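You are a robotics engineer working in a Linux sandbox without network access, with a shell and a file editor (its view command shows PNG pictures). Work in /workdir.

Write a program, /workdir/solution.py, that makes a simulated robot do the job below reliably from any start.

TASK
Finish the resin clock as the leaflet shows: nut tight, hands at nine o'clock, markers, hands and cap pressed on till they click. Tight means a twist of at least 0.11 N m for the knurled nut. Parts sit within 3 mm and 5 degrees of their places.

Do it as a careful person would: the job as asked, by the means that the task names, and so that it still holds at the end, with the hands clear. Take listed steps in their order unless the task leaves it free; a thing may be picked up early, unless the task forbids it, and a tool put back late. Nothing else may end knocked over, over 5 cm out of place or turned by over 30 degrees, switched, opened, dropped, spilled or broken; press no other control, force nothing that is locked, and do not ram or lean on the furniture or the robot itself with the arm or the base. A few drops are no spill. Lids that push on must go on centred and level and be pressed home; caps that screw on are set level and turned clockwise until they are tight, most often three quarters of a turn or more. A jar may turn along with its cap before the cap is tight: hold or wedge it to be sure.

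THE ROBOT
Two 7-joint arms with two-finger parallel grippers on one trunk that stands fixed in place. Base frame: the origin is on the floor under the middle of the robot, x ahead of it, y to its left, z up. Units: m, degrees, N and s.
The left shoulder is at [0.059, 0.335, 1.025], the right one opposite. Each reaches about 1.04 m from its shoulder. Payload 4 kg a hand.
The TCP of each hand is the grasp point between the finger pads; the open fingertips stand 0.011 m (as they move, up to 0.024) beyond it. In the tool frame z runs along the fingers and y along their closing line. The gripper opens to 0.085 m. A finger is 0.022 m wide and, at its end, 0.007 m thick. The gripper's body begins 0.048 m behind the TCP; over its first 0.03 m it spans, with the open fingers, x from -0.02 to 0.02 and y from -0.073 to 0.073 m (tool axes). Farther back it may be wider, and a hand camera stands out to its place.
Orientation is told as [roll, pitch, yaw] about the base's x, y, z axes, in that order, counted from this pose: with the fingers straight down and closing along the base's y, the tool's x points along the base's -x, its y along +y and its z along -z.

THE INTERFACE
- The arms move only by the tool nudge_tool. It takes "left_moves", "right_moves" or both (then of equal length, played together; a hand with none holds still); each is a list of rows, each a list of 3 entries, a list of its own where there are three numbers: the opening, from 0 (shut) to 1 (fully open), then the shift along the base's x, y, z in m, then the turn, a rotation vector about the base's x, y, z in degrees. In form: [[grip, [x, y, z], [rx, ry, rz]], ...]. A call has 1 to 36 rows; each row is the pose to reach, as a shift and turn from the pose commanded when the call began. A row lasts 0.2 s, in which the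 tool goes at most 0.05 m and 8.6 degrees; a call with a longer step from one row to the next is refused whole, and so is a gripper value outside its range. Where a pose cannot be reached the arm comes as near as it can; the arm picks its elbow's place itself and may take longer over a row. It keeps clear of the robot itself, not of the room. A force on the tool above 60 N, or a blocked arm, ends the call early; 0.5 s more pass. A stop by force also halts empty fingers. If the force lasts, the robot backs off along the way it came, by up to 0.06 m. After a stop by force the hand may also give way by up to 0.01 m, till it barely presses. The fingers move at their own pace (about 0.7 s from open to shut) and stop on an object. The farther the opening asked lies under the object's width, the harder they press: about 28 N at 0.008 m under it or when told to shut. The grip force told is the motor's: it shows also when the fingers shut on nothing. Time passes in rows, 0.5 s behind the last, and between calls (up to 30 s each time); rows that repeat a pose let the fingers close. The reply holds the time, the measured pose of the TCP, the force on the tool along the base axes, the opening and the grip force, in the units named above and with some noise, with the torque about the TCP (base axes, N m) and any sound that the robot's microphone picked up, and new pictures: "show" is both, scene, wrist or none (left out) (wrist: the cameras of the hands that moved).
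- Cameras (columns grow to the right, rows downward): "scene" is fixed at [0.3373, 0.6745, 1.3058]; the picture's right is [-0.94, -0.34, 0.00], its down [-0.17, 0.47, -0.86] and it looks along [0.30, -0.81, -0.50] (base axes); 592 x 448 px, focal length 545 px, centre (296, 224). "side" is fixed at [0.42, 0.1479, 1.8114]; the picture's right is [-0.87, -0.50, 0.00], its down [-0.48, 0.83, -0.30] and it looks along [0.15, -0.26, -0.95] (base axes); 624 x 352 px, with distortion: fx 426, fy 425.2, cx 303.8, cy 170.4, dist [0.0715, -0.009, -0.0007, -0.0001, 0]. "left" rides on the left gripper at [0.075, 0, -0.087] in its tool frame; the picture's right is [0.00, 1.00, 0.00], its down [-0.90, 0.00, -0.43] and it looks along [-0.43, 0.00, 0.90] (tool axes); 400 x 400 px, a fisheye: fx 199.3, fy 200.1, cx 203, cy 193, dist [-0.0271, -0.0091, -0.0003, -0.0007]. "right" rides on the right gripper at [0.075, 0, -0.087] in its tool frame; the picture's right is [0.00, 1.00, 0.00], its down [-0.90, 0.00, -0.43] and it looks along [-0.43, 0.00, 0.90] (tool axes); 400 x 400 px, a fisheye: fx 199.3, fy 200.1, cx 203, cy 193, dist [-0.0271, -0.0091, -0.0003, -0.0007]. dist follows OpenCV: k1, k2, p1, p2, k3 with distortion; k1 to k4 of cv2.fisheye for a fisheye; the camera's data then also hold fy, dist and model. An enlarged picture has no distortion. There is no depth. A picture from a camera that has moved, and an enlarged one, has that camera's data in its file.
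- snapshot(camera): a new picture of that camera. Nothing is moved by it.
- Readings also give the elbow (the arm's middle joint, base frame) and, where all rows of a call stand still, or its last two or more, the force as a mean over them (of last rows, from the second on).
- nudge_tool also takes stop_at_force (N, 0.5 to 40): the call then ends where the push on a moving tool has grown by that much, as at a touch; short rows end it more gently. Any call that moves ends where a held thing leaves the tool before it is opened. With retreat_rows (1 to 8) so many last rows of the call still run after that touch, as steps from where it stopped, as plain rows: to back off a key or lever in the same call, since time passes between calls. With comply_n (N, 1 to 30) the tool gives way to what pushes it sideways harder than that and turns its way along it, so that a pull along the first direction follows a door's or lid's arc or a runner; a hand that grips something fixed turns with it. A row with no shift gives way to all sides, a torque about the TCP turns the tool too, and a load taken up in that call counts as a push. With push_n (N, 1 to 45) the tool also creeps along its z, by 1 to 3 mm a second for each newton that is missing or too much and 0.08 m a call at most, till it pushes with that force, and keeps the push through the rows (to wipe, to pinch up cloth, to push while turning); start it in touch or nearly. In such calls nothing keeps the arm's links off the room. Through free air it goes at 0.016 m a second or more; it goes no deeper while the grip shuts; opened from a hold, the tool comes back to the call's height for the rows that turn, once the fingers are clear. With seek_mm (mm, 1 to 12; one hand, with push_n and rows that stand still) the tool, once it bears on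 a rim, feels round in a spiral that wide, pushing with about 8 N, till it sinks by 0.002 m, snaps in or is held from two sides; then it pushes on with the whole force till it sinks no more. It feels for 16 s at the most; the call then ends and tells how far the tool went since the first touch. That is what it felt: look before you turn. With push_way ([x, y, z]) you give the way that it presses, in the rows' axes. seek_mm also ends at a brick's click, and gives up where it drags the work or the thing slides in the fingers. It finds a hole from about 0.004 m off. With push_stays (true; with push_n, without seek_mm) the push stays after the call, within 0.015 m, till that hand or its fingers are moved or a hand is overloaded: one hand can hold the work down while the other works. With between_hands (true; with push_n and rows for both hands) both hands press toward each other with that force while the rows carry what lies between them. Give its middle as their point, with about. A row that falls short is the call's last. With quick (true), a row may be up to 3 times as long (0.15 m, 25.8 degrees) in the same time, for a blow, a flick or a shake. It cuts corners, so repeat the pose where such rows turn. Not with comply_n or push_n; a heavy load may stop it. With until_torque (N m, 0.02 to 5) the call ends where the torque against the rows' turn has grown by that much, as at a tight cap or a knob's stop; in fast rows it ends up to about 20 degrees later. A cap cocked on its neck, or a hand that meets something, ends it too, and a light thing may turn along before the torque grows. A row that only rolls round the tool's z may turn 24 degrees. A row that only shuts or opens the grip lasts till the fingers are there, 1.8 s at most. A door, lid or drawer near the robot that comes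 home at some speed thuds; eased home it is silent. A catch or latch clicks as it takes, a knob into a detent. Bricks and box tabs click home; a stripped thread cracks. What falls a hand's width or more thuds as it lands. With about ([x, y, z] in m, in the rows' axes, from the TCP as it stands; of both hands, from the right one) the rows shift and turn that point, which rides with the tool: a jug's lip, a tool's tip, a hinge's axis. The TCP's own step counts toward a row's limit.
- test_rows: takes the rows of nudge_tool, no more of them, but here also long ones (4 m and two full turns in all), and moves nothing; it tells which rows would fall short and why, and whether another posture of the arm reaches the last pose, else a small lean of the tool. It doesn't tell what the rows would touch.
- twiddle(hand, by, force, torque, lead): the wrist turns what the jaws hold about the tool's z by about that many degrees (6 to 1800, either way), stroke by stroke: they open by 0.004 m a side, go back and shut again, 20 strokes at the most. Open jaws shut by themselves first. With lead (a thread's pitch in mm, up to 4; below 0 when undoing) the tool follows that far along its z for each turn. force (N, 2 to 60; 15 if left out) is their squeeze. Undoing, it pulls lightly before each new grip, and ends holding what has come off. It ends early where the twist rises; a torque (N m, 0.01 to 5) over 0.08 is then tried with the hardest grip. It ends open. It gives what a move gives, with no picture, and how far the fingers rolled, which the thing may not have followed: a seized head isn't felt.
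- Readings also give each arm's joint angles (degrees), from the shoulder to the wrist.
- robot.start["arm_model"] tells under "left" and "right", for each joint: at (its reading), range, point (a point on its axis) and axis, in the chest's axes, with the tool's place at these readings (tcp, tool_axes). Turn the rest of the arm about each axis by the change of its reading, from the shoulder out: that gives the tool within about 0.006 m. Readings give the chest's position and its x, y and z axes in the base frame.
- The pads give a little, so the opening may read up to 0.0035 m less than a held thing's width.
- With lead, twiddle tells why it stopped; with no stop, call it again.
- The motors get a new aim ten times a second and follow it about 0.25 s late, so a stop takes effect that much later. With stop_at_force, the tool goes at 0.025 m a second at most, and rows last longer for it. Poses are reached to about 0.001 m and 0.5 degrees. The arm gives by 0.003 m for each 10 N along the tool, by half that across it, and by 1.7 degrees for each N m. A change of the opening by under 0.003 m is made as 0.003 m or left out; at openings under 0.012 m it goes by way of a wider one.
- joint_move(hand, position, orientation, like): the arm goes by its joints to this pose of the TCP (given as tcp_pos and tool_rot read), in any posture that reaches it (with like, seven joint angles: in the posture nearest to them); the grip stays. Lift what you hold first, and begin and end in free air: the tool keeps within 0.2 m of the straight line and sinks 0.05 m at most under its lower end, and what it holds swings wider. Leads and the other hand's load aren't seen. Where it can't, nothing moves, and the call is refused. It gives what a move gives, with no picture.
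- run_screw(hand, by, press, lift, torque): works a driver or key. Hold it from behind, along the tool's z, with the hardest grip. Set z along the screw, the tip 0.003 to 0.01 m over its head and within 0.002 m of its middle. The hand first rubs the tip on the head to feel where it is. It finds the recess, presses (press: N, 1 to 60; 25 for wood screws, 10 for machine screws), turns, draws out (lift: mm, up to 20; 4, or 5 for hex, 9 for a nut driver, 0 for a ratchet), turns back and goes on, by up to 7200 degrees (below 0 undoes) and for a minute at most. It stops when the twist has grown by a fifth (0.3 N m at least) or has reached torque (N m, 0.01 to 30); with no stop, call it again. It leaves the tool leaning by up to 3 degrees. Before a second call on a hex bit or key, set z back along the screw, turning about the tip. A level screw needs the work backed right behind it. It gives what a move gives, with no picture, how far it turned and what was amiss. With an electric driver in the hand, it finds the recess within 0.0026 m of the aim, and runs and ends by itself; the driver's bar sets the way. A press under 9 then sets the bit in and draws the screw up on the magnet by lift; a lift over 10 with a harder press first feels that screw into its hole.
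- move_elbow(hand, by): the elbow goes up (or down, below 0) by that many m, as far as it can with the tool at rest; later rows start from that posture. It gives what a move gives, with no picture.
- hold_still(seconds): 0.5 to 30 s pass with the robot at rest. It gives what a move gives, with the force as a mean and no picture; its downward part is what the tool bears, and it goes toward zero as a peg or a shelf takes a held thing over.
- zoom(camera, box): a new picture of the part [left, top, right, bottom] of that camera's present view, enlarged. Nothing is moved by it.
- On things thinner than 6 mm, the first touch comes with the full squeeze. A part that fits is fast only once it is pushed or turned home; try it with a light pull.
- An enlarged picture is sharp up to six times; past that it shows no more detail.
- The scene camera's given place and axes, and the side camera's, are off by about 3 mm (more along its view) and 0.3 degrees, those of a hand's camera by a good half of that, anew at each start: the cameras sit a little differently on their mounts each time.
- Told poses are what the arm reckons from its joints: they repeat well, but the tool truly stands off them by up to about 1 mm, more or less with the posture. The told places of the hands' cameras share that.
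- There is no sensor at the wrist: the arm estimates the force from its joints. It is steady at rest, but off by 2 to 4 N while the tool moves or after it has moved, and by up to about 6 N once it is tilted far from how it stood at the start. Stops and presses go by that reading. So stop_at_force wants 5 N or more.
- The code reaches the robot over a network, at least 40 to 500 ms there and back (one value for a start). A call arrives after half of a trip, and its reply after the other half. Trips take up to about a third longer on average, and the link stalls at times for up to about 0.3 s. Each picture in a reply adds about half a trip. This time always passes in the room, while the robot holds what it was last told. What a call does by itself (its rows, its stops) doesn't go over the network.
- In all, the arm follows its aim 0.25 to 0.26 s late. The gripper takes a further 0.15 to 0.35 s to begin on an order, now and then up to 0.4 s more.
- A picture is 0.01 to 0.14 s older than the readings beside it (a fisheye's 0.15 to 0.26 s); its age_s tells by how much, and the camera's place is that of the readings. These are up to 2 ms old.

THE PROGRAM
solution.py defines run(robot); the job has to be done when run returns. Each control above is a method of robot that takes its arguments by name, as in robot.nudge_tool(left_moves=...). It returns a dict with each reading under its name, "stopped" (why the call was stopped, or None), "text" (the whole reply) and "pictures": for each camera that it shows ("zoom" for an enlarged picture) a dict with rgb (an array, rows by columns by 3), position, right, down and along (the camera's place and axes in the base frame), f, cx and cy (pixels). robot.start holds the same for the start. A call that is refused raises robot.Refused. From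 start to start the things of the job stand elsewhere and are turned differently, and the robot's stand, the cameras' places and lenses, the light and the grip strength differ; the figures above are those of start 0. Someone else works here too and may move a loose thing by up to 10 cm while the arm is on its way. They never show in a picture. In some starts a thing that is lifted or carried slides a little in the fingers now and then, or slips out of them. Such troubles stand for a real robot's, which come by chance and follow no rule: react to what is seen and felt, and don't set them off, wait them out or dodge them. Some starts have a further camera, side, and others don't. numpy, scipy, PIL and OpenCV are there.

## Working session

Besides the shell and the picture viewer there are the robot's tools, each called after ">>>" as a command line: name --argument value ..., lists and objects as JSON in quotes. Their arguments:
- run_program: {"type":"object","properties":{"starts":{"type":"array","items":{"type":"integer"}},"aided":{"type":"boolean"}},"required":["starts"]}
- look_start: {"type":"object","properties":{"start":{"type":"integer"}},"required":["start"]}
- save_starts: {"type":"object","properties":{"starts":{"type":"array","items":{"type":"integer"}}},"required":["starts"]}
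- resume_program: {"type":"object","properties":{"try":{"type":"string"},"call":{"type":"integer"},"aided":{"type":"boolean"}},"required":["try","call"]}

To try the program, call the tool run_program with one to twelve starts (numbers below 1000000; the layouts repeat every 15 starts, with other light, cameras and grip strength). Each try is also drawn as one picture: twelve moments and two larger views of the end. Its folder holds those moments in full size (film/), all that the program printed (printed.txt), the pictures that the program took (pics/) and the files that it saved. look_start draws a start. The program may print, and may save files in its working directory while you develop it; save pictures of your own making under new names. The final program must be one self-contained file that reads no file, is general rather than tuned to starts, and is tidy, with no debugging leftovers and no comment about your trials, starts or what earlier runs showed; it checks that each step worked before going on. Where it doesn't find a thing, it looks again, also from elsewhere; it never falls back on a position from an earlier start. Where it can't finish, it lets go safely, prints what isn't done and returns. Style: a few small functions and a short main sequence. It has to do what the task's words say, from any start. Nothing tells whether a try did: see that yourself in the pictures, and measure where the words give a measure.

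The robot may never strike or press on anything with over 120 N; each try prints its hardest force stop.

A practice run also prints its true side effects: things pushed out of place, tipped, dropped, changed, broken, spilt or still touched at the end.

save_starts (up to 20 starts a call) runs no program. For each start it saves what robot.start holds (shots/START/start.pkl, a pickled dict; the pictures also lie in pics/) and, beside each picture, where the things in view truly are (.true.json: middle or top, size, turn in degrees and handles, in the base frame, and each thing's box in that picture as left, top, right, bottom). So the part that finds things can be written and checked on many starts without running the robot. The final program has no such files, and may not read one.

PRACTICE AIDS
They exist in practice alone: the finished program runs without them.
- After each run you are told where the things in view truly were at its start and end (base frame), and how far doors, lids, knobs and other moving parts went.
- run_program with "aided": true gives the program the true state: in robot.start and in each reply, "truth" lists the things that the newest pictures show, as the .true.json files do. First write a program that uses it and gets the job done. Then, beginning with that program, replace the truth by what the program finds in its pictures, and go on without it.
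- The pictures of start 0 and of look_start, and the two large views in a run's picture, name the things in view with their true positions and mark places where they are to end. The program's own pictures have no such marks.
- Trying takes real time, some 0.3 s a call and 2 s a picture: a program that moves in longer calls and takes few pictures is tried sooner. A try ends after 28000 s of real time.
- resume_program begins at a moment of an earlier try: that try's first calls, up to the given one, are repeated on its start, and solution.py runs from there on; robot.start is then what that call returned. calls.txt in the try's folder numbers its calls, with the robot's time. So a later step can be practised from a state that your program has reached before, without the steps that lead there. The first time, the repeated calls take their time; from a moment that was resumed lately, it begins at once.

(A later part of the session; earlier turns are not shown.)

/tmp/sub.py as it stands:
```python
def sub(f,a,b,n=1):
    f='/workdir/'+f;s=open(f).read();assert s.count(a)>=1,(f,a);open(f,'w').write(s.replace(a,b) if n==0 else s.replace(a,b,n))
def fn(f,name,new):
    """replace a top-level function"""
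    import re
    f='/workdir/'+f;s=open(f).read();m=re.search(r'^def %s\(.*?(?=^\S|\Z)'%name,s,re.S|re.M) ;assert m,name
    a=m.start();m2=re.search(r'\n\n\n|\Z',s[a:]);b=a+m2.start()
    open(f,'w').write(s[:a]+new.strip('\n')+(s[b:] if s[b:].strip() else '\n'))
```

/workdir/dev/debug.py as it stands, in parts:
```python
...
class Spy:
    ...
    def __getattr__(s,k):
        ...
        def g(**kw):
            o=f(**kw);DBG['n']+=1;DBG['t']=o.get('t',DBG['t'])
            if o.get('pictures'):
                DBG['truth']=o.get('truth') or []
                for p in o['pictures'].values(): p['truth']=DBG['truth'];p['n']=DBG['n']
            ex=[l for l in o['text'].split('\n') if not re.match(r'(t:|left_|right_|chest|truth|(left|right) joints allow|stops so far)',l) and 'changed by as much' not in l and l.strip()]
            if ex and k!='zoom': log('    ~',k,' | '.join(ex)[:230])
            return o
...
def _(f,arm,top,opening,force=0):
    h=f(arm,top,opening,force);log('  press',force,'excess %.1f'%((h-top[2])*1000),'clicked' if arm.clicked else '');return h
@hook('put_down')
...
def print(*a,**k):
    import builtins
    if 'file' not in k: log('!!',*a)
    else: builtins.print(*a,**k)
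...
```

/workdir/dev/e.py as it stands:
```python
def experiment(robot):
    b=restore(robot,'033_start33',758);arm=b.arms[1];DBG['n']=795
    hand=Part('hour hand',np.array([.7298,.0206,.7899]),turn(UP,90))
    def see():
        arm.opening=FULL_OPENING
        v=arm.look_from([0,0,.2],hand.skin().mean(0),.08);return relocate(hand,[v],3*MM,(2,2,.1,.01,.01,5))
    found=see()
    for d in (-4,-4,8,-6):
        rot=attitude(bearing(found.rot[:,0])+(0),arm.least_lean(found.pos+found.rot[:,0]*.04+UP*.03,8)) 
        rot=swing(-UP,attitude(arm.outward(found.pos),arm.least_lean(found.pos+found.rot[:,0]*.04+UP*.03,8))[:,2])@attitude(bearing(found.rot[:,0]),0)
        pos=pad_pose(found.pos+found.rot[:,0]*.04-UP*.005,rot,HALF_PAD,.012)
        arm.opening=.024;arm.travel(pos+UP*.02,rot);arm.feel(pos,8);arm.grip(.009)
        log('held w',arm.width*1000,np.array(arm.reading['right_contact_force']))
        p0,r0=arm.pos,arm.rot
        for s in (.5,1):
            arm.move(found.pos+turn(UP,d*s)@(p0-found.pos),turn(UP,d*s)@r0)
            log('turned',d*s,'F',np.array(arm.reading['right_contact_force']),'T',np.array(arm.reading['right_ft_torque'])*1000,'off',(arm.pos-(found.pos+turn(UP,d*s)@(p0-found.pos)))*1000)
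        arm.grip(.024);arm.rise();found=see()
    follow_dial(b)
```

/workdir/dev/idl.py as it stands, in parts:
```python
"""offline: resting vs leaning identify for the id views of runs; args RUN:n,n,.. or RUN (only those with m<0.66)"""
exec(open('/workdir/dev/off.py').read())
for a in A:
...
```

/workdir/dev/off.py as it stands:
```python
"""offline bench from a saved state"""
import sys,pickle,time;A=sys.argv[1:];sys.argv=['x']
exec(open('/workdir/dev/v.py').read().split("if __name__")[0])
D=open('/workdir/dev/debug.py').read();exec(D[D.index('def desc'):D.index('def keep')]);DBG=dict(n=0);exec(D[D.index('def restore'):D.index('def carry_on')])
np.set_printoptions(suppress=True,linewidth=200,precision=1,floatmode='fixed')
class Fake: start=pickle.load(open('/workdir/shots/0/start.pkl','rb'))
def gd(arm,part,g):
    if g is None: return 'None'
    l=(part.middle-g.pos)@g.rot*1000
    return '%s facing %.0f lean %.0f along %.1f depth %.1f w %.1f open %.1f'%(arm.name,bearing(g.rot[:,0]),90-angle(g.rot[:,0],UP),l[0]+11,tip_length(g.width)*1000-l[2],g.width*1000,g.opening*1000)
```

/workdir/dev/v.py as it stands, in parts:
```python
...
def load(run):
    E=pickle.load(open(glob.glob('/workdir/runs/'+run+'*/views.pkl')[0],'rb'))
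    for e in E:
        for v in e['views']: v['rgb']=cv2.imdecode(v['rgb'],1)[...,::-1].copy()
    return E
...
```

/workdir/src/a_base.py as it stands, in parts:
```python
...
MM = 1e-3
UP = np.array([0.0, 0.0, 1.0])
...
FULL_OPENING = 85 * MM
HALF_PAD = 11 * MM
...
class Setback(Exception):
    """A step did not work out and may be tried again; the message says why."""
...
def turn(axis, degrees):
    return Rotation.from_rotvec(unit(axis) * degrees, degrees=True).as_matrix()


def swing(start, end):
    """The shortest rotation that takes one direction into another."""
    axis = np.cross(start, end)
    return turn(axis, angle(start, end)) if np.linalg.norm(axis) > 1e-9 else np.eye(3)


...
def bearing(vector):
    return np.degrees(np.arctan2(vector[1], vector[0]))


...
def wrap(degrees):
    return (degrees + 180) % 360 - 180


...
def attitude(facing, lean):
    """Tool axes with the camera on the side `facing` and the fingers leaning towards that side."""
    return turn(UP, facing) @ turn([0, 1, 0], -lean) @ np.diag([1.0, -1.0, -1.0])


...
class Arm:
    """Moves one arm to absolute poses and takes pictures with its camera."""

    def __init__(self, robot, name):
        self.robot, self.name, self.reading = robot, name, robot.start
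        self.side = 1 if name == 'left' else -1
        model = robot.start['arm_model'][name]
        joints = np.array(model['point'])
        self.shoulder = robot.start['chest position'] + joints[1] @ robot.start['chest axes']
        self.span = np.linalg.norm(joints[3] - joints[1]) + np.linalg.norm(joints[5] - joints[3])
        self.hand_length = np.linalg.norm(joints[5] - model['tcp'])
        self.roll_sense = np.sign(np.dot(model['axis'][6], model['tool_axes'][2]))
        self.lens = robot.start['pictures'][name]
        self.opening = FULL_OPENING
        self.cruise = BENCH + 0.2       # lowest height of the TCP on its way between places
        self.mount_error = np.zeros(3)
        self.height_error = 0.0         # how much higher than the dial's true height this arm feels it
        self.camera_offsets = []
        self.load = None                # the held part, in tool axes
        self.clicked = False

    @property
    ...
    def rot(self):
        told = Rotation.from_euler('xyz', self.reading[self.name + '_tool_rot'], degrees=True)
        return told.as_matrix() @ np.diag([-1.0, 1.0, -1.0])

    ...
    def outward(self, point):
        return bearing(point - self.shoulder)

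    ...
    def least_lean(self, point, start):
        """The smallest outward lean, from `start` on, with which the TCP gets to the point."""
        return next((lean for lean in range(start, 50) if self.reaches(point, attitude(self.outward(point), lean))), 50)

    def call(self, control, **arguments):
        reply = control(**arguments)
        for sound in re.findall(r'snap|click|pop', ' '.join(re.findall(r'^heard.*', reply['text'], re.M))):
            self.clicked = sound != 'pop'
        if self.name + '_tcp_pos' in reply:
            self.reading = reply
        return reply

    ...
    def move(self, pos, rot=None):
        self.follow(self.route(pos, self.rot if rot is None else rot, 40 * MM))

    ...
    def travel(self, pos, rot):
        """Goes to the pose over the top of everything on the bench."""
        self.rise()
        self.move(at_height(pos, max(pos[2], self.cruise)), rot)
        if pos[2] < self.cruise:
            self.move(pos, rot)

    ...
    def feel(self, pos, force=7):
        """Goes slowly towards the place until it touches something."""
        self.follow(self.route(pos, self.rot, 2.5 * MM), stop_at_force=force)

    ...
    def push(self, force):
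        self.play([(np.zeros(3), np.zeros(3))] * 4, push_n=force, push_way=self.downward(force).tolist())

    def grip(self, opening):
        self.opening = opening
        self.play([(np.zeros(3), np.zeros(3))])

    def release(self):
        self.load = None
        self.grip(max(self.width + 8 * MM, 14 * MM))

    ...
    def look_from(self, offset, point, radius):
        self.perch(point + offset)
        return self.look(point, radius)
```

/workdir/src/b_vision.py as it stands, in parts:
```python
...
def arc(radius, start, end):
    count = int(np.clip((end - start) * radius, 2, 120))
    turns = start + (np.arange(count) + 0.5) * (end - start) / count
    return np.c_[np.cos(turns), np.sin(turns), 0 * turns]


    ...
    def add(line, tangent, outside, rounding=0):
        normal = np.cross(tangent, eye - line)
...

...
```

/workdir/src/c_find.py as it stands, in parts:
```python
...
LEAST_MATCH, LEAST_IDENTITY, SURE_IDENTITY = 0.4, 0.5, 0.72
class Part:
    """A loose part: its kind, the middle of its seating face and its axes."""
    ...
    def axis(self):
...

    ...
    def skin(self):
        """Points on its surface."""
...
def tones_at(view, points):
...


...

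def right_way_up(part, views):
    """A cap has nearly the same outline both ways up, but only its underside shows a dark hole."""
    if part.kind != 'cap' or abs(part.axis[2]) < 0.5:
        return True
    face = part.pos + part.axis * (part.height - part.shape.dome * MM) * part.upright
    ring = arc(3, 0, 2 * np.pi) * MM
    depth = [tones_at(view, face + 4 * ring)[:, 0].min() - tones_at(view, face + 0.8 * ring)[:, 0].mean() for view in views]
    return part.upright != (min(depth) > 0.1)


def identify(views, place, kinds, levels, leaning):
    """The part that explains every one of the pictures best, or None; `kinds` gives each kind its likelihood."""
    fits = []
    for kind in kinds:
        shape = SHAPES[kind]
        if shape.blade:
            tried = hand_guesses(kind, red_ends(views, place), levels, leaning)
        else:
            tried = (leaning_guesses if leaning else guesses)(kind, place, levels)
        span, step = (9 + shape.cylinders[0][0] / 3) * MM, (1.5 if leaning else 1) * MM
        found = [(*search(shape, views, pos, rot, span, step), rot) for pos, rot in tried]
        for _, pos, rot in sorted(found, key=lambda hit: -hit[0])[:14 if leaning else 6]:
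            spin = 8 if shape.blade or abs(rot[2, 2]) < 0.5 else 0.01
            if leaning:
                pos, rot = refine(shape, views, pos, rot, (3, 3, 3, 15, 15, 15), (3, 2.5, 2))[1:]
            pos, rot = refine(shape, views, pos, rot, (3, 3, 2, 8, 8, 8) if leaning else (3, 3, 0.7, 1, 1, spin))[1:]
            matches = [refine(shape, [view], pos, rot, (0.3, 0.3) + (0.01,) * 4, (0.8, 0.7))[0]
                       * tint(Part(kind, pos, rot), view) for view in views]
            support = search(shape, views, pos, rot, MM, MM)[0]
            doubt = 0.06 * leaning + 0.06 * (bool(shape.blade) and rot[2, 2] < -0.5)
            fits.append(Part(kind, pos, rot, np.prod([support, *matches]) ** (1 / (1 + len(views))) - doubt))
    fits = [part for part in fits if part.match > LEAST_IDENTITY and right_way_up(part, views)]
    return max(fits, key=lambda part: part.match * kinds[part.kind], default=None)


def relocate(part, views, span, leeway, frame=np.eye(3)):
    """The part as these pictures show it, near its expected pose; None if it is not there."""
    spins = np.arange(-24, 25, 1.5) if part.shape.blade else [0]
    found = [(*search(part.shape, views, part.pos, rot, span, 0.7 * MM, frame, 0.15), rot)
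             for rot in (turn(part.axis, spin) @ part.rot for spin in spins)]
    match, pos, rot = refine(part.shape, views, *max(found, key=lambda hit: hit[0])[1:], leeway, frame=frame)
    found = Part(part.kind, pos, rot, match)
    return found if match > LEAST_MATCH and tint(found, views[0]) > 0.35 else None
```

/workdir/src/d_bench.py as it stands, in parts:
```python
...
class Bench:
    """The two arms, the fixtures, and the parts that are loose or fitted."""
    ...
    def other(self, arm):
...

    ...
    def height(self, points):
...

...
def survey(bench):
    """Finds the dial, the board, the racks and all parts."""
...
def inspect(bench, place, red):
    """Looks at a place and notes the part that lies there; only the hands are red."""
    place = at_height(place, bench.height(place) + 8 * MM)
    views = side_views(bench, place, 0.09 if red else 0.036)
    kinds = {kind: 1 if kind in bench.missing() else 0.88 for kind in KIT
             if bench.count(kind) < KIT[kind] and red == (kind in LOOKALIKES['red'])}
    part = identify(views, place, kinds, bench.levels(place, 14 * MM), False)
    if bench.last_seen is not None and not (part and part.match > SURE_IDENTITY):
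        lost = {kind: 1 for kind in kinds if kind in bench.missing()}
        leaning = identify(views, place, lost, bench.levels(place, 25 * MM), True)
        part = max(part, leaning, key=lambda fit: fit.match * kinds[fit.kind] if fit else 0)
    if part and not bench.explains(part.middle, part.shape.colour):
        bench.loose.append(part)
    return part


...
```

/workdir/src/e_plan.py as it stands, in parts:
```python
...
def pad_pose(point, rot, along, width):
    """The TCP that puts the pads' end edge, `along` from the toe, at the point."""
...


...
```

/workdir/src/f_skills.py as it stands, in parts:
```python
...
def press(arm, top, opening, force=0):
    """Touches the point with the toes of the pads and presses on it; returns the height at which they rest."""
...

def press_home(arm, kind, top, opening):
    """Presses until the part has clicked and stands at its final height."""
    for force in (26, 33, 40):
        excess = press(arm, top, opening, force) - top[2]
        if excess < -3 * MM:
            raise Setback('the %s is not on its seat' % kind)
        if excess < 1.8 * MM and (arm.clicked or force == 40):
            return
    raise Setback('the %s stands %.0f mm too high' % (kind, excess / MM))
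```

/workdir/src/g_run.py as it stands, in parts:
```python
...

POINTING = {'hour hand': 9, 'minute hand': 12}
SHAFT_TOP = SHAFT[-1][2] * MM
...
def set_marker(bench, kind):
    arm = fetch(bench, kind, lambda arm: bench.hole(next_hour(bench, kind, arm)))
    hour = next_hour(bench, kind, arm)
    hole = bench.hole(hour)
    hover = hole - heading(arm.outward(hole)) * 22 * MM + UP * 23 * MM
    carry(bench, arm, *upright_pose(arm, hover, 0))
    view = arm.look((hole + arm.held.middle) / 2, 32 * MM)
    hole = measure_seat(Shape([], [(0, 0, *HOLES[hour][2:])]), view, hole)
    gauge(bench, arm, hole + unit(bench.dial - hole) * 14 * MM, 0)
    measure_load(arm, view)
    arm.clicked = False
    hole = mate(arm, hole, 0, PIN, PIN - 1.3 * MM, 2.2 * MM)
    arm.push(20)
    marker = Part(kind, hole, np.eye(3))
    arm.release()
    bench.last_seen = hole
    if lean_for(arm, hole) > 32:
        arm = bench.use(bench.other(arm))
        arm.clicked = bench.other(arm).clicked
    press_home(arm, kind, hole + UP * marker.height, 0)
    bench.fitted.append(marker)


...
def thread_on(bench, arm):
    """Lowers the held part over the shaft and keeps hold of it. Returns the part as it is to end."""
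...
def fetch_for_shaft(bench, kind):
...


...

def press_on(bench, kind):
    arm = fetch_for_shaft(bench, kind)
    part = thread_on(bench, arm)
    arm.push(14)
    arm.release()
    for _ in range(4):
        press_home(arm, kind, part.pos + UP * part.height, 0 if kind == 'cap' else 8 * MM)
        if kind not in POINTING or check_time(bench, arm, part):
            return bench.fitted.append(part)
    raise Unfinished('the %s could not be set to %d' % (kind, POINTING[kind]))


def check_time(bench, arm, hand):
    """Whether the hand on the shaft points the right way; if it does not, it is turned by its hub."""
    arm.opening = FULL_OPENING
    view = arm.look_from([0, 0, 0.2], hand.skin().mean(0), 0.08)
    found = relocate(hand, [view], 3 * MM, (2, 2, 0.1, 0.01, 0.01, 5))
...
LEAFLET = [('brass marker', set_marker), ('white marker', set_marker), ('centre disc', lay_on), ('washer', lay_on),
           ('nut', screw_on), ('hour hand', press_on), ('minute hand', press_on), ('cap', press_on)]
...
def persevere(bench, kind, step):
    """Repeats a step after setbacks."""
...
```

View /workdir/pics/a.png

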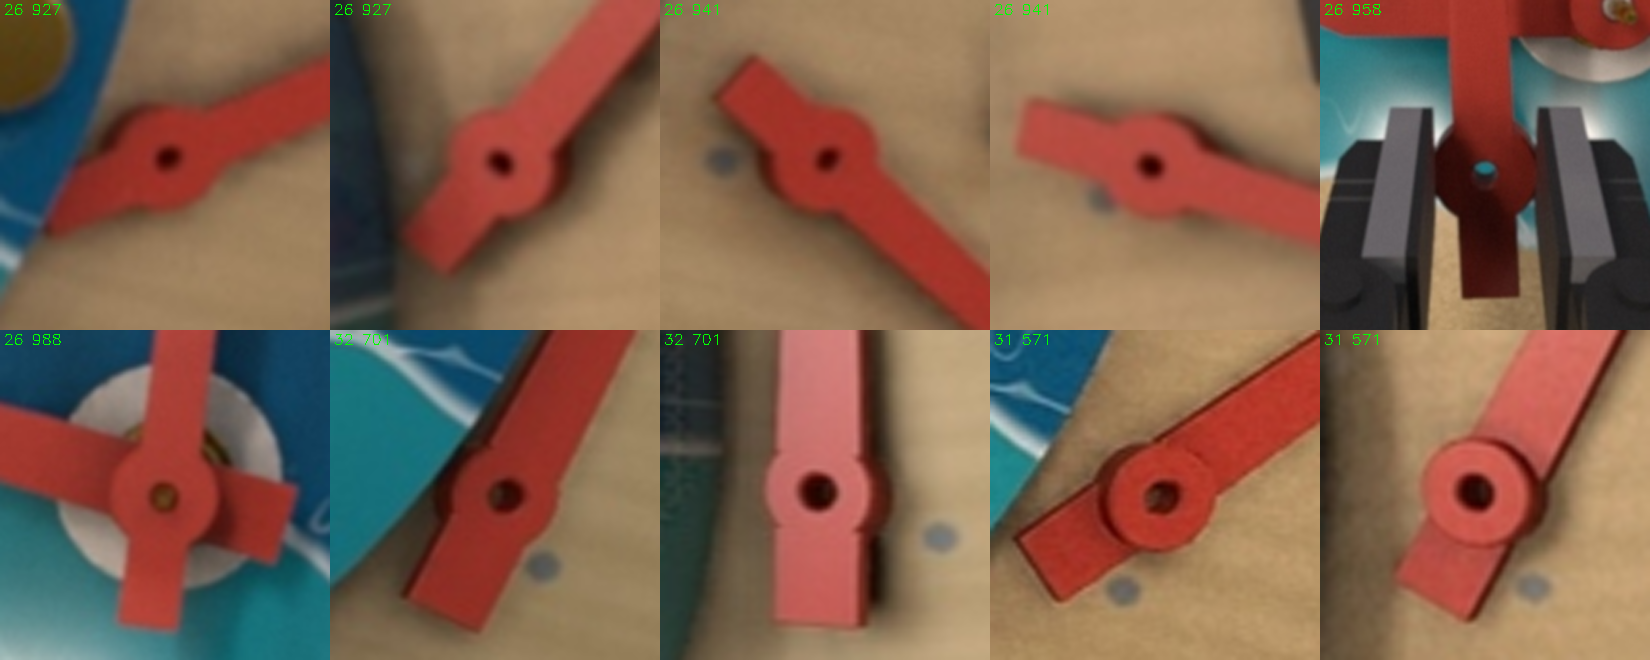

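```bash
cd /workdir; grep -c 'press [234][063] .*clicked' runs/02[6-8]*/log.txt runs/03*/log.txt | awk -F: '{s+=$2} END{print "clicked",s}'; grep 'press [234][063] ' runs/02[6-8]*/log.txt runs/03*/log.txt | grep -v clicked | cut -c6-; cat > /tmp/t6.py <<'E'
exec(open('/workdir/dev/off.py').read())
src=open('/workdir/src/c_find.py').read();a=src.index('def identify');b_=src.index('def relocate')
exec(src[a:b_].replace('def identify','def allfits').replace('    fits = [part for part in fits if','    return fits\n    fits = [part for part in fits if'))
import multiprocessing as mp
def one(run):
    seen=set();out=[]
    for e in load(run):
        if e['tag']=='id' and 'minute hand' in e['kinds'] and (run,e['n']) not in seen and not (run=='030_start32' and 390<e['n']<800) and not (run=='028_start35' and 530<e['n']<630):
            seen.add((run,e['n']))
            lost={k:1 for k,w in e['kinds'].items() if w==1}
            F=allfits(e['views'],e['place'],lost,e['levels'],False)+allfits(e['views'],e['place'],lost,e['levels'],True)
            B=[max([p for p in F if p.axis[2]*s>.7],key=lambda p:p.match,default=None) for s in (1,-1)]
            if B[0] and B[0].match>.55: out.append((run,e['n'],[p and (p.kind,p.pos,p.rot,p.match) for p in B],[{k:v for k,v in w.items() if isinstance(k,str) and k not in('tones','truth')} for w in e['views']]))
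    return out
with mp.Pool(2) as P: R=sum(P.map(one,('028_start31','028_start32','028_start35','030_start31','030_start32','030_start35','028_start26','033_start42','033_start33','033_start34','033_start36','033_start39','033_start44','028_start25','028_start28'),1),[])
pickle.dump(R,open('/tmp/hands.pkl','wb'));print(len(R))
E
timeout 570 python3 /tmp/t6.py
```

```text
clicked 247
027_start20/log.txt:330/552   press 26 excess -3.3 
027_start26/log.txt:285/537   press 26 excess 4.5 
027_start26/log.txt:292/549   press 33 excess 4.2 
027_start26/log.txt:299/562   press 40 excess 4.2 
027_start26/log.txt:427/786   press 26 excess 3.5 
027_start26/log.txt:703/1341   press 26 excess 2.8 
027_start28/log.txt:227/425   press 26 excess 3.1 
027_start28/log.txt:234/437   press 33 excess 3.4 
027_start28/log.txt:987/2076   press 26 excess -6.7 
028_start26/log.txt:971/2041   press 26 excess 0.0 
028_start26/log.txt:978/2054   press 33 excess 0.1 
028_start26/log.txt:985/2067   press 40 excess 0.1 
033_start33/log.txt:785/1835   press 26 excess 1.7 
033_start44/log.txt:714/1453   press 26 excess 1.5 
69
```

```bash
cd /workdir; cat > /tmp/t8.py <<'E'
exec(open('/workdir/dev/off.py').read())
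R=pickle.load(open('/tmp/hands.pkl','rb'))
def step(part,view):
    face=part.pos+part.axis*part.height*part.upright
    out=[]
    for side in (1,-1):
        x=np.arange(5,14,.5)*side
        prof=np.mean([tones_at(view,face+(np.outer(x,part.rot[:,0])+y*part.rot[:,1])*MM)[:,0] for y in (-1.5,0,1.5)],0)
        out.append(np.ptp(prof-np.polyval(np.polyfit(x,prof,1),x)))
    return max(out)
for run,n,B,views in R:
    s=''
    for b in B:
        if b: p=Part(*b);s+=' | %s m%.2f '%('up' if p.upright else 'dn',p.match)+' '.join('%.3f'%step(p,v) for v in views)
    print(run[1:3],run[-2:],n,B[0][0][:4],s)
E
python3 /tmp/t8.py
```

```text
28 31 142 hour  | up m0.72 0.992 0.422 | dn m0.63 1.035 0.435
28 31 146 minu  | up m0.76 0.415 1.002 | dn m0.65 0.418 1.008
28 31 582 hour  | up m0.78 0.234 0.293 | dn m0.59 0.348 0.437
28 31 599 hour  | up m0.79 0.292 0.188 | dn m0.59 0.335 0.211
28 31 649 minu  | up m0.72 0.404 0.413 | dn m0.60 0.516 0.434
28 31 664 minu  | up m0.72 0.462 0.370 | dn m0.62 0.467 0.485
28 31 674 minu  | up m0.76 0.346 0.539 | dn m0.54 0.374 0.603
28 31 691 minu  | up m0.79 0.298 0.192 | dn m0.60 0.324 0.281
28 32 142 minu  | up m0.78 0.875 0.426 | dn m0.66 0.910 0.415
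28 32 146 hour  | up m0.74 0.432 0.965 | dn m0.65 0.431 0.979
28 32 660 minu  | up m0.77 0.423 0.902 | dn m0.66 0.426 0.938
28 32 666 hour  | up m0.69 0.356 0.605 | dn m0.59 0.380 0.764
28 32 678 minu  | up m0.78 0.401 0.929 | dn m0.67 0.409 0.956
28 32 684 hour  | up m0.77 0.341 0.318 | dn m0.60 0.478 0.414
28 32 701 hour  | up m0.60 0.015 0.010 | dn m0.67 0.021 0.009
28 32 714 hour  | up m0.62 0.013 0.009 | dn m0.68 0.011 0.011
28 32 727 hour  | up m0.58 0.019 0.011 | dn m0.64 0.019 0.014
28 35 150 hour  | up m0.74 0.355 0.920 | dn m0.64 0.348 1.026
28 35 154 minu  | up m0.76 0.952 0.344 | dn m0.64 1.019 0.346
28 35 526 hour  | up m0.61 0.164 0.355 | dn m0.53 0.034 0.361
28 35 638 minu  | up m0.65 0.760 0.230 | dn m0.54 0.137 0.258
28 35 642 minu  | up m0.71 0.187 0.542 | dn m0.64 0.191 0.958
28 35 656 minu  | up m0.64 0.727 0.261 | dn m0.51 0.103 0.288
28 35 704 minu  | up m0.65 0.786 0.250 | dn m0.46 0.179 0.313
28 35 708 minu  | up m0.69 0.131 0.604 | dn m0.64 0.130 0.943
28 35 732 minu  | up m0.65 0.230 0.716 | dn m0.52 0.264 0.073
30 31 142 hour  | up m0.73 0.985 0.398 | dn m0.64 1.025 0.397
30 31 146 minu  | up m0.75 0.392 0.977 | dn m0.65 0.382 0.993
30 31 548 minu  | up m0.76 0.414 0.938 | dn m0.65 0.413 0.956
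30 31 554 hour  | up m0.75 0.496 1.025 | dn m0.65 0.493 1.047
30 31 571 hour  | up m0.77 0.475 0.495 | dn m0.57 0.533 0.645
30 31 615 minu  | up m0.72 0.475 0.568 | dn m0.61 0.460 0.571
30 31 629 minu  | up m0.70 0.462 0.487 | dn m0.61 0.499 0.538
30 32 142 minu  | up m0.77 0.887 0.395 | dn m0.66 0.903 0.414
30 32 146 hour  | up m0.74 0.424 0.986 | dn m0.64 0.413 0.980
30 32 353 minu  | up m0.77 0.416 0.919 | dn m0.66 0.417 0.952
30 32 359 hour  | up m0.76 0.422 0.595 | dn m0.60 0.499 0.709
30 32 376 hour  | up m0.56 0.143 0.344 | dn m0.40 0.114 0.416
30 32 387 hour  | up m0.59 0.114 0.384 | dn m0.38 0.124 0.457
30 32 813 minu  | up m0.67 0.413 0.424 | dn m0.54 0.313 0.443
30 32 836 minu  | up m0.71 0.555 0.384 | dn m0.66 0.541 0.427
30 32 846 minu  | up m0.68 0.391 0.349 | dn m0.63 0.374 0.407
30 32 886 minu  | up m0.68 0.228 0.464 | dn m0.64 0.411 0.434
30 32 904 minu  | up m0.69 0.204 0.457 | dn m0.65 0.392 0.452
30 35 146 hour  | up m0.74 0.380 0.967 | dn m0.64 0.366 1.016
30 35 150 minu  | up m0.77 0.912 0.371 | dn m0.66 0.955 0.370
30 35 395 hour  | up m0.81 0.159 0.139 | dn m0.61 0.204 0.160
30 35 412 hour  | up m0.78 0.225 0.339 | dn m0.60 0.286 0.369
28 26 142 minu  | up m0.77 0.617 0.351 | dn m0.65 0.674 0.362
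28 26 146 hour  | up m0.74 0.216 0.725 | dn m0.66 0.201 0.856
28 26 927 minu  | up m0.74 0.021 0.018 | dn m0.71 0.012 0.012
28 26 941 minu  | up m0.72 0.116 0.220 | dn m0.68 0.008 0.010
33 42 142 minu  | up m0.77 0.817 0.407 | dn m0.67 0.860 0.395
33 42 146 hour  | up m0.73 0.252 0.955 | dn m0.64 0.231 1.035
33 42 721 hour  | up m0.75 0.357 0.887 | dn m0.66 0.336 0.959
33 33 142 minu  | up m0.75 0.893 0.384 | dn m0.65 0.915 0.407
33 33 146 hour  | up m0.74 0.237 0.974 | dn m0.64 0.225 1.066
33 34 142 minu  | up m0.77 0.714 0.430 | dn m0.66 0.739 0.419
33 34 146 hour  | up m0.75 0.470 0.765 | dn m0.65 0.457 0.795
33 36 146 minu  | up m0.75 0.769 0.290 | dn m0.64 0.836 0.303
33 36 150 hour  | up m0.73 0.240 0.797 | dn m0.63 0.222 0.959
33 39 142 minu  | up m0.77 0.809 0.372 | dn m0.66 0.859 0.388
33 39 146 hour  | up m0.74 0.230 0.930 | dn m0.64 0.230 1.072
33 44 138 minu  | up m0.76 0.406 0.974 | dn m0.66 0.385 1.045
33 44 142 hour  | up m0.75 1.039 0.287 | dn m0.65 1.185 0.297
28 25 142 minu  | up m0.76 0.731 0.338 | dn m0.65 0.736 0.361
28 25 146 hour  | up m0.75 0.206 0.936 | dn m0.64 0.205 1.005
28 28 138 hour  | up m0.74 0.230 0.928 | dn m0.63 0.208 1.064
28 28 142 minu  | up m0.78 0.876 0.356 | dn m0.67 0.964 0.361
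```

```bash
cd /workdir; cat > /tmp/p.py <<'E'
exec(open('/workdir/dev/sub.py').read())
sub('src/c_find.py',"doubt = 0.06 * leaning + 0.06 * (bool(shape.blade) and rot[2, 2] < -0.5)","doubt = 0.06 * (leaning and not (shape.blade and rot[2, 2] < -0.5))")
fn('src/c_find.py','right_way_up','''
def hole_contrast(face, view):
    """How much darker the middle of a level face is than the ring around it."""
    ring = arc(3, 0, 2 * np.pi) * MM
    return tones_at(view, face + 4 * ring)[:, 0].min() - tones_at(view, face + 0.8 * ring)[:, 0].mean()


def step_contrast(face, along, view):
    """How much the brightness jumps on the way from the hub's face out on to the blade."""
    out = np.arange(5, 14, 0.5)
    profiles = [tones_at(view, face + np.outer(out * side, along) * MM)[:, 0] for side in (1, -1)]
    return max(np.ptp(profile - np.polyval(np.polyfit(out, profile, 1), out)) for profile in profiles)


def right_way_up(part, views):
    """Cap and hands have much the same outline both ways up. Underneath, the cap has a hole and a hand is smooth."""
    face = part.pos + part.axis * (part.height - part.shape.dome * MM) * (part.axis[2] > 0)
    if part.shape.blade and abs(part.axis[2]) > 0.5:
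        return (part.axis[2] < 0) == (max(step_contrast(face, part.rot[:, 0], view) for view in views) < 0.08)
    if part.kind == 'cap' and abs(part.axis[2]) > 0.5:
        return (part.axis[2] < 0) == (min(hole_contrast(face, view) for view in views) > 0.1)
    return True
''')
sub('src/d_bench.py',"not (part and part.match > SURE_IDENTITY):","(red or not part or part.match < SURE_IDENTITY):")
fn('src/f_skills.py','press_home','''
def press_home(arm, kind, top, opening):
    """Presses until the part has clicked and stands at its final height."""
    for force in (26, 33, 40):
        excess = press(arm, top, opening, force) - top[2]
        if excess < -3 * MM:
            raise Setback('the %s is not on its seat' % kind)
        if excess < 1.8 * MM and Arm.clicked:
            return
    raise Setback('the %s does not click home' % kind)
''')
sub('src/a_base.py','''takes pictures with its camera."""
''','''takes pictures with its camera."""

    clicked = False                     # whether the latest sound was that of a part clicking home
''')
sub('src/a_base.py',"        self.clicked = False\n","")
sub('src/a_base.py',"self.clicked = sound","Arm.clicked = sound")
sub('src/f_skills.py',"arm.clicked","Arm.clicked",0)
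sub('src/g_run.py',"        arm.clicked = bench.other(arm).clicked\n","")
sub('src/g_run.py',"arm.clicked","Arm.clicked",0)
fn('src/g_run.py','press_on','''
def press_on(bench, kind):
    """Presses a hand or the cap on. A hand turns freely until it has clicked, and stiffly after that."""
    arm = fetch_for_shaft(bench, kind)
    part = thread_on(bench, arm)
    arm.push(14)
    arm.release()
    for attempt in range(5):
        turned = kind in POINTING and set_time(bench, arm, part, 3.5 if attempt else 1.5)
        if attempt and not turned:
            break
        press_home(arm, kind, part.pos + UP * part.height, 0 if kind == 'cap' else 8 * MM)
    else:
        print('The %s may not point at %d.' % (kind, POINTING[kind]))
    bench.fitted.append(part)
''')
fn('src/g_run.py','check_time','''
def set_time(bench, arm, hand, tolerance):
    """Turns the hand on the shaft by its blade if it is off by over `tolerance` degrees; returns whether it was."""
    arm.opening = FULL_OPENING
    view = arm.look_from([0, 0, 0.2], hand.skin().mean(0), 0.08)
    found = relocate(hand, [view], 3 * MM, (2, 2, 2, 0.01, 0.01, 5))
    if not found:
        raise Setback('the %s is not where it was put' % hand.kind)
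    error = wrap(bearing(found.rot[:, 0]) - bearing(hand.rot[:, 0]))
    if abs(error) > tolerance:
        spot = hand.pos + found.rot[:, 0] * 40 * MM - UP * 4 * MM
        leaning = attitude(arm.outward(spot), arm.least_lean(spot + UP * 35 * MM, 0))
        rot = swing(-UP, leaning[:, 2]) @ attitude(bearing(found.rot[:, 0]), 0)
        pos = pad_pose(spot, rot, HALF_PAD, 0)
        arm.opening = 24 * MM
        arm.travel(pos + UP * 20 * MM, rot)
        arm.feel(pos, 8)
        arm.grip(7 * MM)
        back = turn(UP, -error * (1.2 if Arm.clicked else 1))
        arm.move(hand.pos + back @ (pos - hand.pos), back @ rot)
        arm.release()
    return abs(error) > tolerance
''')
sub('dev/debug.py',"'clicked' if arm.clicked","'clicked' if Arm.clicked")
sub('dev/debug.py',"if ex and k!='zoom': log","ex=[l for l in ex if k!='zoom' or l.startswith('heard')]\n            if ex: log")
E
python3 /tmp/p.py; cat > dev/e.py <<'E'
def experiment(robot):
    b=Bench(robot);survey(b)
    for kind,step in LEAFLET[5:]: persevere(b,kind,step)
E
./build.sh d "dev/e.py"; cat > /tmp/t9.py <<'E'
exec(open('/workdir/dev/off.py').read())
for run,n,B,views in pickle.load(open('/tmp/hands.pkl','rb')):
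    r=[b and right_way_up(Part(*b),views) for b in B]
    if r!=[True,False]: print(run,n,r)
E
python3 /tmp/t9.py
```

```text
1739 solution.py
028_start32 701 [np.False_, np.True_]
028_start32 714 [np.False_, np.True_]
028_start32 727 [np.False_, np.True_]
028_start26 927 [np.False_, np.True_]
028_start26 941 [np.True_, np.True_]
```

>>> run_program --starts '[33,44,48,59,49,51]' --aided true

```text
start 33: the program ran to its end; ended at 497 s after 248 calls; force stops 0; side effects: none; picture: runs/036_start33/film.png
truly, at the start (base frame, m): centre disc middle [0.785, 0.23, 0.762], turned -90.0 degrees; brass washer middle [0.785, 0.3, 0.761], turned -90.0 degrees; brass marker middle [0.655, -0.402, 0.75], turned -29.0 degrees; brass marker middle [0.589, -0.351, 0.762], turned -151.0 degrees; brass marker middle [0.601, -0.237, 0.762], turned 92.0 degrees; brass marker middle [0.574, -0.148, 0.762], turned -21.0 degrees; white marker middle [0.695, 0.225, 0.765], turned -90.0 degrees; white marker middle [0.695, 0.275, 0.765], turned -90.0 degrees; white marker middle [0.737, 0.294, 0.759], turned -168.0 degrees; white marker middle [0.654, 0.431, 0.747], turned 46.0 degrees; white marker middle [0.536, 0.235, 0.749], turned 99.0 degrees; white marker middle [0.591, 0.258, 0.759], turned -52.0 degrees; white marker middle [0.564, 0.302, 0.759], turned -54.0 degrees; white marker middle [0.606, 0.398, 0.759], turned -102.0 degrees; knurled nut middle [0.789, 0.443, 0.744], turned 14.0 degrees; hour hand middle [0.705, -0.224, 0.763], turned 90.0 degrees
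truly, at the end (base frame, m): centre disc middle [0.785, 0.23, 0.762], turned -90.0 degrees; brass washer middle [0.785, 0.3, 0.761], turned -90.0 degrees; brass marker middle [0.655, -0.402, 0.75], turned -29.0 degrees; brass marker middle [0.589, -0.351, 0.762], turned -151.0 degrees; brass marker middle [0.601, -0.237, 0.762], turned 92.0 degrees; brass marker middle [0.574, -0.148, 0.762], turned -21.0 degrees; white marker middle [0.695, 0.225, 0.765], turned -90.0 degrees; white marker middle [0.695, 0.275, 0.765], turned -90.0 degrees; white marker middle [0.738, 0.291, 0.759], turned -84.0 degrees; white marker middle [0.654, 0.431, 0.747], turned 46.0 degrees; white marker middle [0.536, 0.235, 0.749], turned 99.0 degrees; white marker middle [0.593, 0.26, 0.759], turned 30.0 degrees; white marker middle [0.566, 0.304, 0.759], turned 28.0 degrees; white marker middle [0.609, 0.398, 0.759], turned -20.0 degrees; knurled nut middle [0.789, 0.443, 0.744], turned 14.0 degrees; hour hand middle [0.73, 0.042, 0.793], turned -90.0 degrees

start 44: the program ran to its end; ended at 485 s after 283 calls; force stops 0; side effects: none; picture: runs/036_start44/film.png
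truly, at the start (base frame, m): centre disc middle [0.785, 0.23, 0.762], turned -90.0 degrees; brass washer middle [0.785, 0.3, 0.761], turned -90.0 degrees; brass marker middle [0.581, -0.376, 0.762], turned 81.0 degrees; brass marker middle [0.556, -0.305, 0.762], turned -159.0 degrees; brass marker middle [0.606, -0.252, 0.762], turned 6.0 degrees; brass marker middle [0.575, -0.197, 0.762], turned -169.0 degrees; white marker middle [0.695, 0.225, 0.765], turned -90.0 degrees; white marker middle [0.695, 0.275, 0.765], turned -90.0 degrees; white marker middle [0.695, 0.325, 0.765], turned -90.0 degrees; white marker middle [0.671, 0.392, 0.759], turned -117.0 degrees; white marker middle [0.536, 0.164, 0.747], turned -173.0 degrees; white marker middle [0.579, 0.304, 0.759], turned -57.0 degrees; white marker middle [0.63, 0.325, 0.765], turned -90.0 degrees; white marker middle [0.616, 0.446, 0.749], turned 49.0 degrees; knurled nut middle [0.734, 0.344, 0.756], turned -39.0 degrees; hour hand middle [0.705, -0.224, 0.763], turned 90.0 degrees
truly, at the end (base frame, m): centre disc middle [0.785, 0.23, 0.762], turned -90.0 degrees; brass washer middle [0.785, 0.3, 0.761], turned -90.0 degrees; brass marker middle [0.581, -0.376, 0.762], turned 80.0 degrees; brass marker middle [0.556, -0.305, 0.762], turned -159.0 degrees; brass marker middle [0.606, -0.252, 0.762], turned 6.0 degrees; brass marker middle [0.575, -0.197, 0.762], turned -169.0 degrees; white marker middle [0.695, 0.225, 0.765], turned -90.0 degrees; white marker middle [0.695, 0.275, 0.765], turned -90.0 degrees; white marker middle [0.695, 0.325, 0.765], turned -90.0 degrees; white marker middle [0.671, 0.392, 0.759], turned -117.0 degrees; white marker middle [0.536, 0.164, 0.747], turned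 -173.0 degrees; white marker middle [0.579, 0.304, 0.759], turned -57.0 degrees; white marker middle [0.63, 0.325, 0.765], turned -90.0 degrees; white marker middle [0.616, 0.446, 0.749], turned 49.0 degrees; knurled nut middle [0.734, 0.344, 0.756], turned -39.0 degrees; hour hand middle [0.728, 0.042, 0.792], turned -90.0 degrees

start 48: the program ran to its end; ended at 418 s after 248 calls; force stops 0; side effects: none; picture: runs/036_start48/film.png
truly, at the start (base frame, m): centre disc middle [0.785, 0.23, 0.762], turned -90.0 degrees; brass washer middle [0.785, 0.3, 0.761], turned -90.0 degrees; brass marker middle [0.655, -0.402, 0.75], turned -29.0 degrees; brass marker middle [0.589, -0.351, 0.762], turned -151.0 degrees; brass marker middle [0.601, -0.237, 0.762], turned 92.0 degrees; brass marker middle [0.574, -0.148, 0.762], turned -21.0 degrees; white marker middle [0.695, 0.225, 0.765], turned -90.0 degrees; white marker middle [0.695, 0.275, 0.765], turned -90.0 degrees; white marker middle [0.737, 0.294, 0.759], turned -168.0 degrees; white marker middle [0.654, 0.431, 0.747], turned 46.0 degrees; white marker middle [0.536, 0.235, 0.749], turned 99.0 degrees; white marker middle [0.591, 0.258, 0.759], turned -52.0 degrees; white marker middle [0.564, 0.302, 0.759], turned -54.0 degrees; white marker middle [0.606, 0.398, 0.759], turned -102.0 degrees; knurled nut middle [0.789, 0.443, 0.744], turned 14.0 degrees; hour hand middle [0.705, -0.224, 0.763], turned 90.0 degrees
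truly, at the end (base frame, m): centre disc middle [0.785, 0.23, 0.762], turned -90.0 degrees; brass washer middle [0.785, 0.3, 0.761], turned -90.0 degrees; brass marker middle [0.655, -0.402, 0.75], turned -29.0 degrees; brass marker middle [0.589, -0.351, 0.762], turned -150.0 degrees; brass marker middle [0.601, -0.237, 0.762], turned 92.0 degrees; brass marker middle [0.574, -0.148, 0.762], turned -21.0 degrees; white marker middle [0.695, 0.225, 0.765], turned -90.0 degrees; white marker middle [0.695, 0.275, 0.765], turned -90.0 degrees; white marker middle [0.738, 0.292, 0.759], turned -84.0 degrees; white marker middle [0.654, 0.431, 0.747], turned 46.0 degrees; white marker middle [0.536, 0.235, 0.749], turned 99.0 degrees; white marker middle [0.593, 0.26, 0.759], turned 30.0 degrees; white marker middle [0.566, 0.304, 0.759], turned 28.0 degrees; white marker middle [0.609, 0.398, 0.759], turned -20.0 degrees; knurled nut middle [0.789, 0.443, 0.744], turned 14.0 degrees; hour hand middle [0.73, 0.042, 0.793], turned -90.0 degrees

start 59: the program ran to its end; ended at 441 s after 247 calls; force stops 0; side effects: none; picture: runs/036_start59/film.png
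truly, at the start (base frame, m): centre disc middle [0.785, 0.23, 0.762], turned -90.0 degrees; brass washer middle [0.785, 0.3, 0.761], turned -90.0 degrees; brass marker middle [0.581, -0.376, 0.762], turned 81.0 degrees; brass marker middle [0.556, -0.305, 0.762], turned -159.0 degrees; brass marker middle [0.606, -0.252, 0.762], turned 6.0 degrees; brass marker middle [0.575, -0.197, 0.762], turned -169.0 degrees; white marker middle [0.695, 0.225, 0.765], turned -90.0 degrees; white marker middle [0.695, 0.275, 0.765], turned -90.0 degrees; white marker middle [0.695, 0.325, 0.765], turned -90.0 degrees; white marker middle [0.671, 0.392, 0.759], turned -117.0 degrees; white marker middle [0.536, 0.164, 0.747], turned -173.0 degrees; white marker middle [0.579, 0.304, 0.759], turned -57.0 degrees; white marker middle [0.63, 0.325, 0.765], turned -90.0 degrees; white marker middle [0.616, 0.446, 0.749], turned 49.0 degrees; knurled nut middle [0.734, 0.344, 0.756], turned -39.0 degrees; hour hand middle [0.705, -0.224, 0.763], turned 90.0 degrees
truly, at the end (base frame, m): centre disc middle [0.785, 0.23, 0.762], turned -90.0 degrees; brass washer middle [0.785, 0.3, 0.761], turned -90.0 degrees; brass marker middle [0.581, -0.376, 0.762], turned 80.0 degrees; brass marker middle [0.556, -0.305, 0.762], turned -159.0 degrees; brass marker middle [0.606, -0.252, 0.762], turned 6.0 degrees; brass marker middle [0.575, -0.197, 0.762], turned -169.0 degrees; white marker middle [0.695, 0.225, 0.765], turned -90.0 degrees; white marker middle [0.695, 0.275, 0.765], turned -90.0 degrees; white marker middle [0.695, 0.325, 0.765], turned -90.0 degrees; white marker middle [0.671, 0.392, 0.759], turned -117.0 degrees; white marker middle [0.536, 0.164, 0.747], turned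 -173.0 degrees; white marker middle [0.579, 0.304, 0.759], turned -57.0 degrees; white marker middle [0.63, 0.325, 0.765], turned -90.0 degrees; white marker middle [0.616, 0.446, 0.749], turned 49.0 degrees; knurled nut middle [0.734, 0.344, 0.756], turned -39.0 degrees; hour hand middle [0.73, 0.042, 0.793], turned -89.0 degrees

start 49: the program ran to its end; ended at 447 s after 281 calls; force stops 0; side effects: none; picture: runs/036_start49/film.png
truly, at the start (base frame, m): centre disc middle [0.785, 0.13, 0.762], turned -90.0 degrees; brass washer middle [0.785, 0.2, 0.761], turned -90.0 degrees; brass marker middle [0.533, -0.396, 0.75], turned 91.0 degrees; brass marker middle [0.582, -0.363, 0.762], turned -108.0 degrees; brass marker middle [0.568, -0.306, 0.762], turned -17.0 degrees; brass marker middle [0.655, -0.256, 0.762], turned 67.0 degrees; white marker middle [0.695, 0.125, 0.765], turned -90.0 degrees; white marker middle [0.721, 0.171, 0.759], turned -63.0 degrees; white marker middle [0.695, 0.225, 0.765], turned -90.0 degrees; white marker middle [0.725, 0.278, 0.759], turned 57.0 degrees; white marker middle [0.665, 0.091, 0.759], turned 31.0 degrees; white marker middle [0.542, 0.137, 0.749], turned -69.0 degrees; white marker middle [0.584, 0.204, 0.759], turned 8.0 degrees; white marker middle [0.598, 0.241, 0.759], turned -22.0 degrees; knurled nut middle [0.785, 0.265, 0.756], turned -90.0 degrees; hour hand middle [0.705, -0.324, 0.763], turned 90.0 degrees
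truly, at the end (base frame, m): centre disc middle [0.785, 0.13, 0.762], turned -90.0 degrees; brass washer middle [0.785, 0.2, 0.761], turned -90.0 degrees; brass marker middle [0.533, -0.396, 0.75], turned 91.0 degrees; brass marker middle [0.582, -0.363, 0.762], turned -108.0 degrees; brass marker middle [0.568, -0.306, 0.762], turned -17.0 degrees; brass marker middle [0.655, -0.256, 0.762], turned 67.0 degrees; white marker middle [0.695, 0.125, 0.765], turned -90.0 degrees; white marker middle [0.721, 0.171, 0.759], turned -62.0 degrees; white marker middle [0.695, 0.225, 0.765], turned -90.0 degrees; white marker middle [0.725, 0.278, 0.759], turned 57.0 degrees; white marker middle [0.665, 0.091, 0.759], turned 31.0 degrees; white marker middle [0.542, 0.137, 0.749], turned -69.0 degrees; white marker middle [0.584, 0.204, 0.759], turned 8.0 degrees; white marker middle [0.598, 0.241, 0.759], turned -22.0 degrees; knurled nut middle [0.785, 0.265, 0.756], turned -90.0 degrees; hour hand middle [0.73, -0.058, 0.793], turned -89.0 degrees

start 51: the program ran to its end; ended at 438 s after 247 calls; force stops 0; side effects: none; picture: runs/036_start51/film.png
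truly, at the start (base frame, m): centre disc middle [0.785, 0.03, 0.762], turned -90.0 degrees; brass washer middle [0.785, 0.1, 0.761], turned -90.0 degrees; brass marker middle [0.56, -0.548, 0.762], turned -132.0 degrees; brass marker middle [0.573, -0.503, 0.762], turned 175.0 degrees; brass marker middle [0.557, -0.431, 0.762], turned -110.0 degrees; brass marker middle [0.568, -0.309, 0.762], turned 61.0 degrees; white marker middle [0.695, 0.025, 0.765], turned -90.0 degrees; white marker middle [0.673, 0.063, 0.759], turned 98.0 degrees; white marker middle [0.665, 0.122, 0.759], turned -61.0 degrees; white marker middle [0.695, 0.175, 0.765], turned -90.0 degrees; white marker middle [0.535, -0.044, 0.749], turned -102.0 degrees; white marker middle [0.656, 0.04, 0.759], turned -69.0 degrees; white marker middle [0.604, 0.113, 0.759], turned -94.0 degrees; white marker middle [0.58, 0.203, 0.759], turned 100.0 degrees; knurled nut middle [0.757, 0.196, 0.756], turned -159.0 degrees; hour hand middle [0.705, -0.424, 0.763], turned 90.0 degrees
truly, at the end (base frame, m): centre disc middle [0.785, 0.03, 0.762], turned -90.0 degrees; brass washer middle [0.785, 0.1, 0.761], turned -90.0 degrees; brass marker middle [0.56, -0.548, 0.762], turned -132.0 degrees; brass marker middle [0.573, -0.503, 0.762], turned 175.0 degrees; brass marker middle [0.557, -0.431, 0.762], turned -110.0 degrees; brass marker middle [0.568, -0.309, 0.762], turned 61.0 degrees; white marker middle [0.695, 0.025, 0.765], turned -90.0 degrees; white marker middle [0.673, 0.063, 0.759], turned 98.0 degrees; white marker middle [0.665, 0.122, 0.759], turned -61.0 degrees; white marker middle [0.695, 0.175, 0.765], turned -90.0 degrees; white marker middle [0.535, -0.044, 0.749], turned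 -102.0 degrees; white marker middle [0.656, 0.04, 0.759], turned -69.0 degrees; white marker middle [0.604, 0.113, 0.759], turned -94.0 degrees; white marker middle [0.58, 0.203, 0.759], turned 100.0 degrees; knurled nut middle [0.757, 0.196, 0.756], turned -159.0 degrees; hour hand middle [0.73, -0.158, 0.793], turned -89.0 degrees
```

```bash
cd /workdir; for d in runs/036*; do echo $d; awk '/== step hour/{p=1} p' $d/log.txt | grep 'relocate .* hand \[ *7[23]\|heard\|press\|mate\|!!\|CRASH' | sed 's/shift.*//; s/ *\[ *7[23].*\]U//; s/^[0-9/]* *//; s/~ nudge_tool heard: //; s/relocate//; s/ at .*//' | tr '\n' ';' | tr -s ' '; echo; done
```

```text
runs/036_start33
mate tries 1; hour hand m0.65 yaw89.6 ;snap;press 26 excess 0.6 clicked; hour hand m0.66 yaw90.2 ;mate tries 1; minute hand m0.60 yaw-1.3 ;snap;press 26 excess 0.5 clicked; minute hand m0.68 yaw-0.8 ;snap;mate tries 1;press 26 excess 0.1 clicked;
runs/036_start44
mate tries 1; hour hand m0.64 yaw89.6 ;press 26 excess 1.5 ;snap;press 33 excess 0.6 clicked; hour hand m0.71 yaw84.9 ;pop;snap;press 26 excess -0.4 clicked; hour hand m0.71 yaw89.5 ;mate tries 1; minute hand m0.63 yaw-1.0 ;snap;press 26 excess 0.3 clicked; minute hand m0.70 yaw-0.5 ;mate tries 4;snap;press 26 excess 0.3 clicked;
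runs/036_start48
mate tries 1; hour hand m0.61 yaw89.7 ;snap;press 26 excess 0.2 clicked; hour hand m0.70 yaw89.6 ;mate tries 1; minute hand m0.60 yaw-0.9 ;snap;press 26 excess 0.5 clicked; minute hand m0.65 yaw0.6 ;snap;mate tries 1;press 26 excess 0.1 clicked;
runs/036_start49
mate tries 1; hour hand m0.63 yaw90.5 ;snap;press 26 excess 0.5 clicked; hour hand m0.68 yaw89.9 ;mate tries 1; minute hand m0.61 yaw-0.3 ;snap;press 26 excess 0.3 clicked; minute hand m0.69 yaw1.2 ;snap;mate tries 1;press 26 excess -0.0 clicked;
runs/036_start51
mate tries 1; hour hand m0.65 yaw90.0 ;snap;press 26 excess 0.5 clicked; hour hand m0.64 yaw90.6 ;mate tries 1; minute hand m0.59 yaw0.2 ;snap;press 26 excess 0.3 clicked; minute hand m0.66 yaw0.1 ;snap;mate tries 1;press 26 excess 0.2 clicked;
runs/036_start59
mate tries 1;snap; hour hand m0.63 yaw90.9 ;press 26 excess 0.7 clicked; hour hand m0.61 yaw90.7 ;mate tries 1; minute hand m0.63 yaw-0.3 ;snap;press 26 excess 0.6 clicked; minute hand m0.66 yaw0.9 ;mate tries 1;snap;press 26 excess 0.3 clicked;
```

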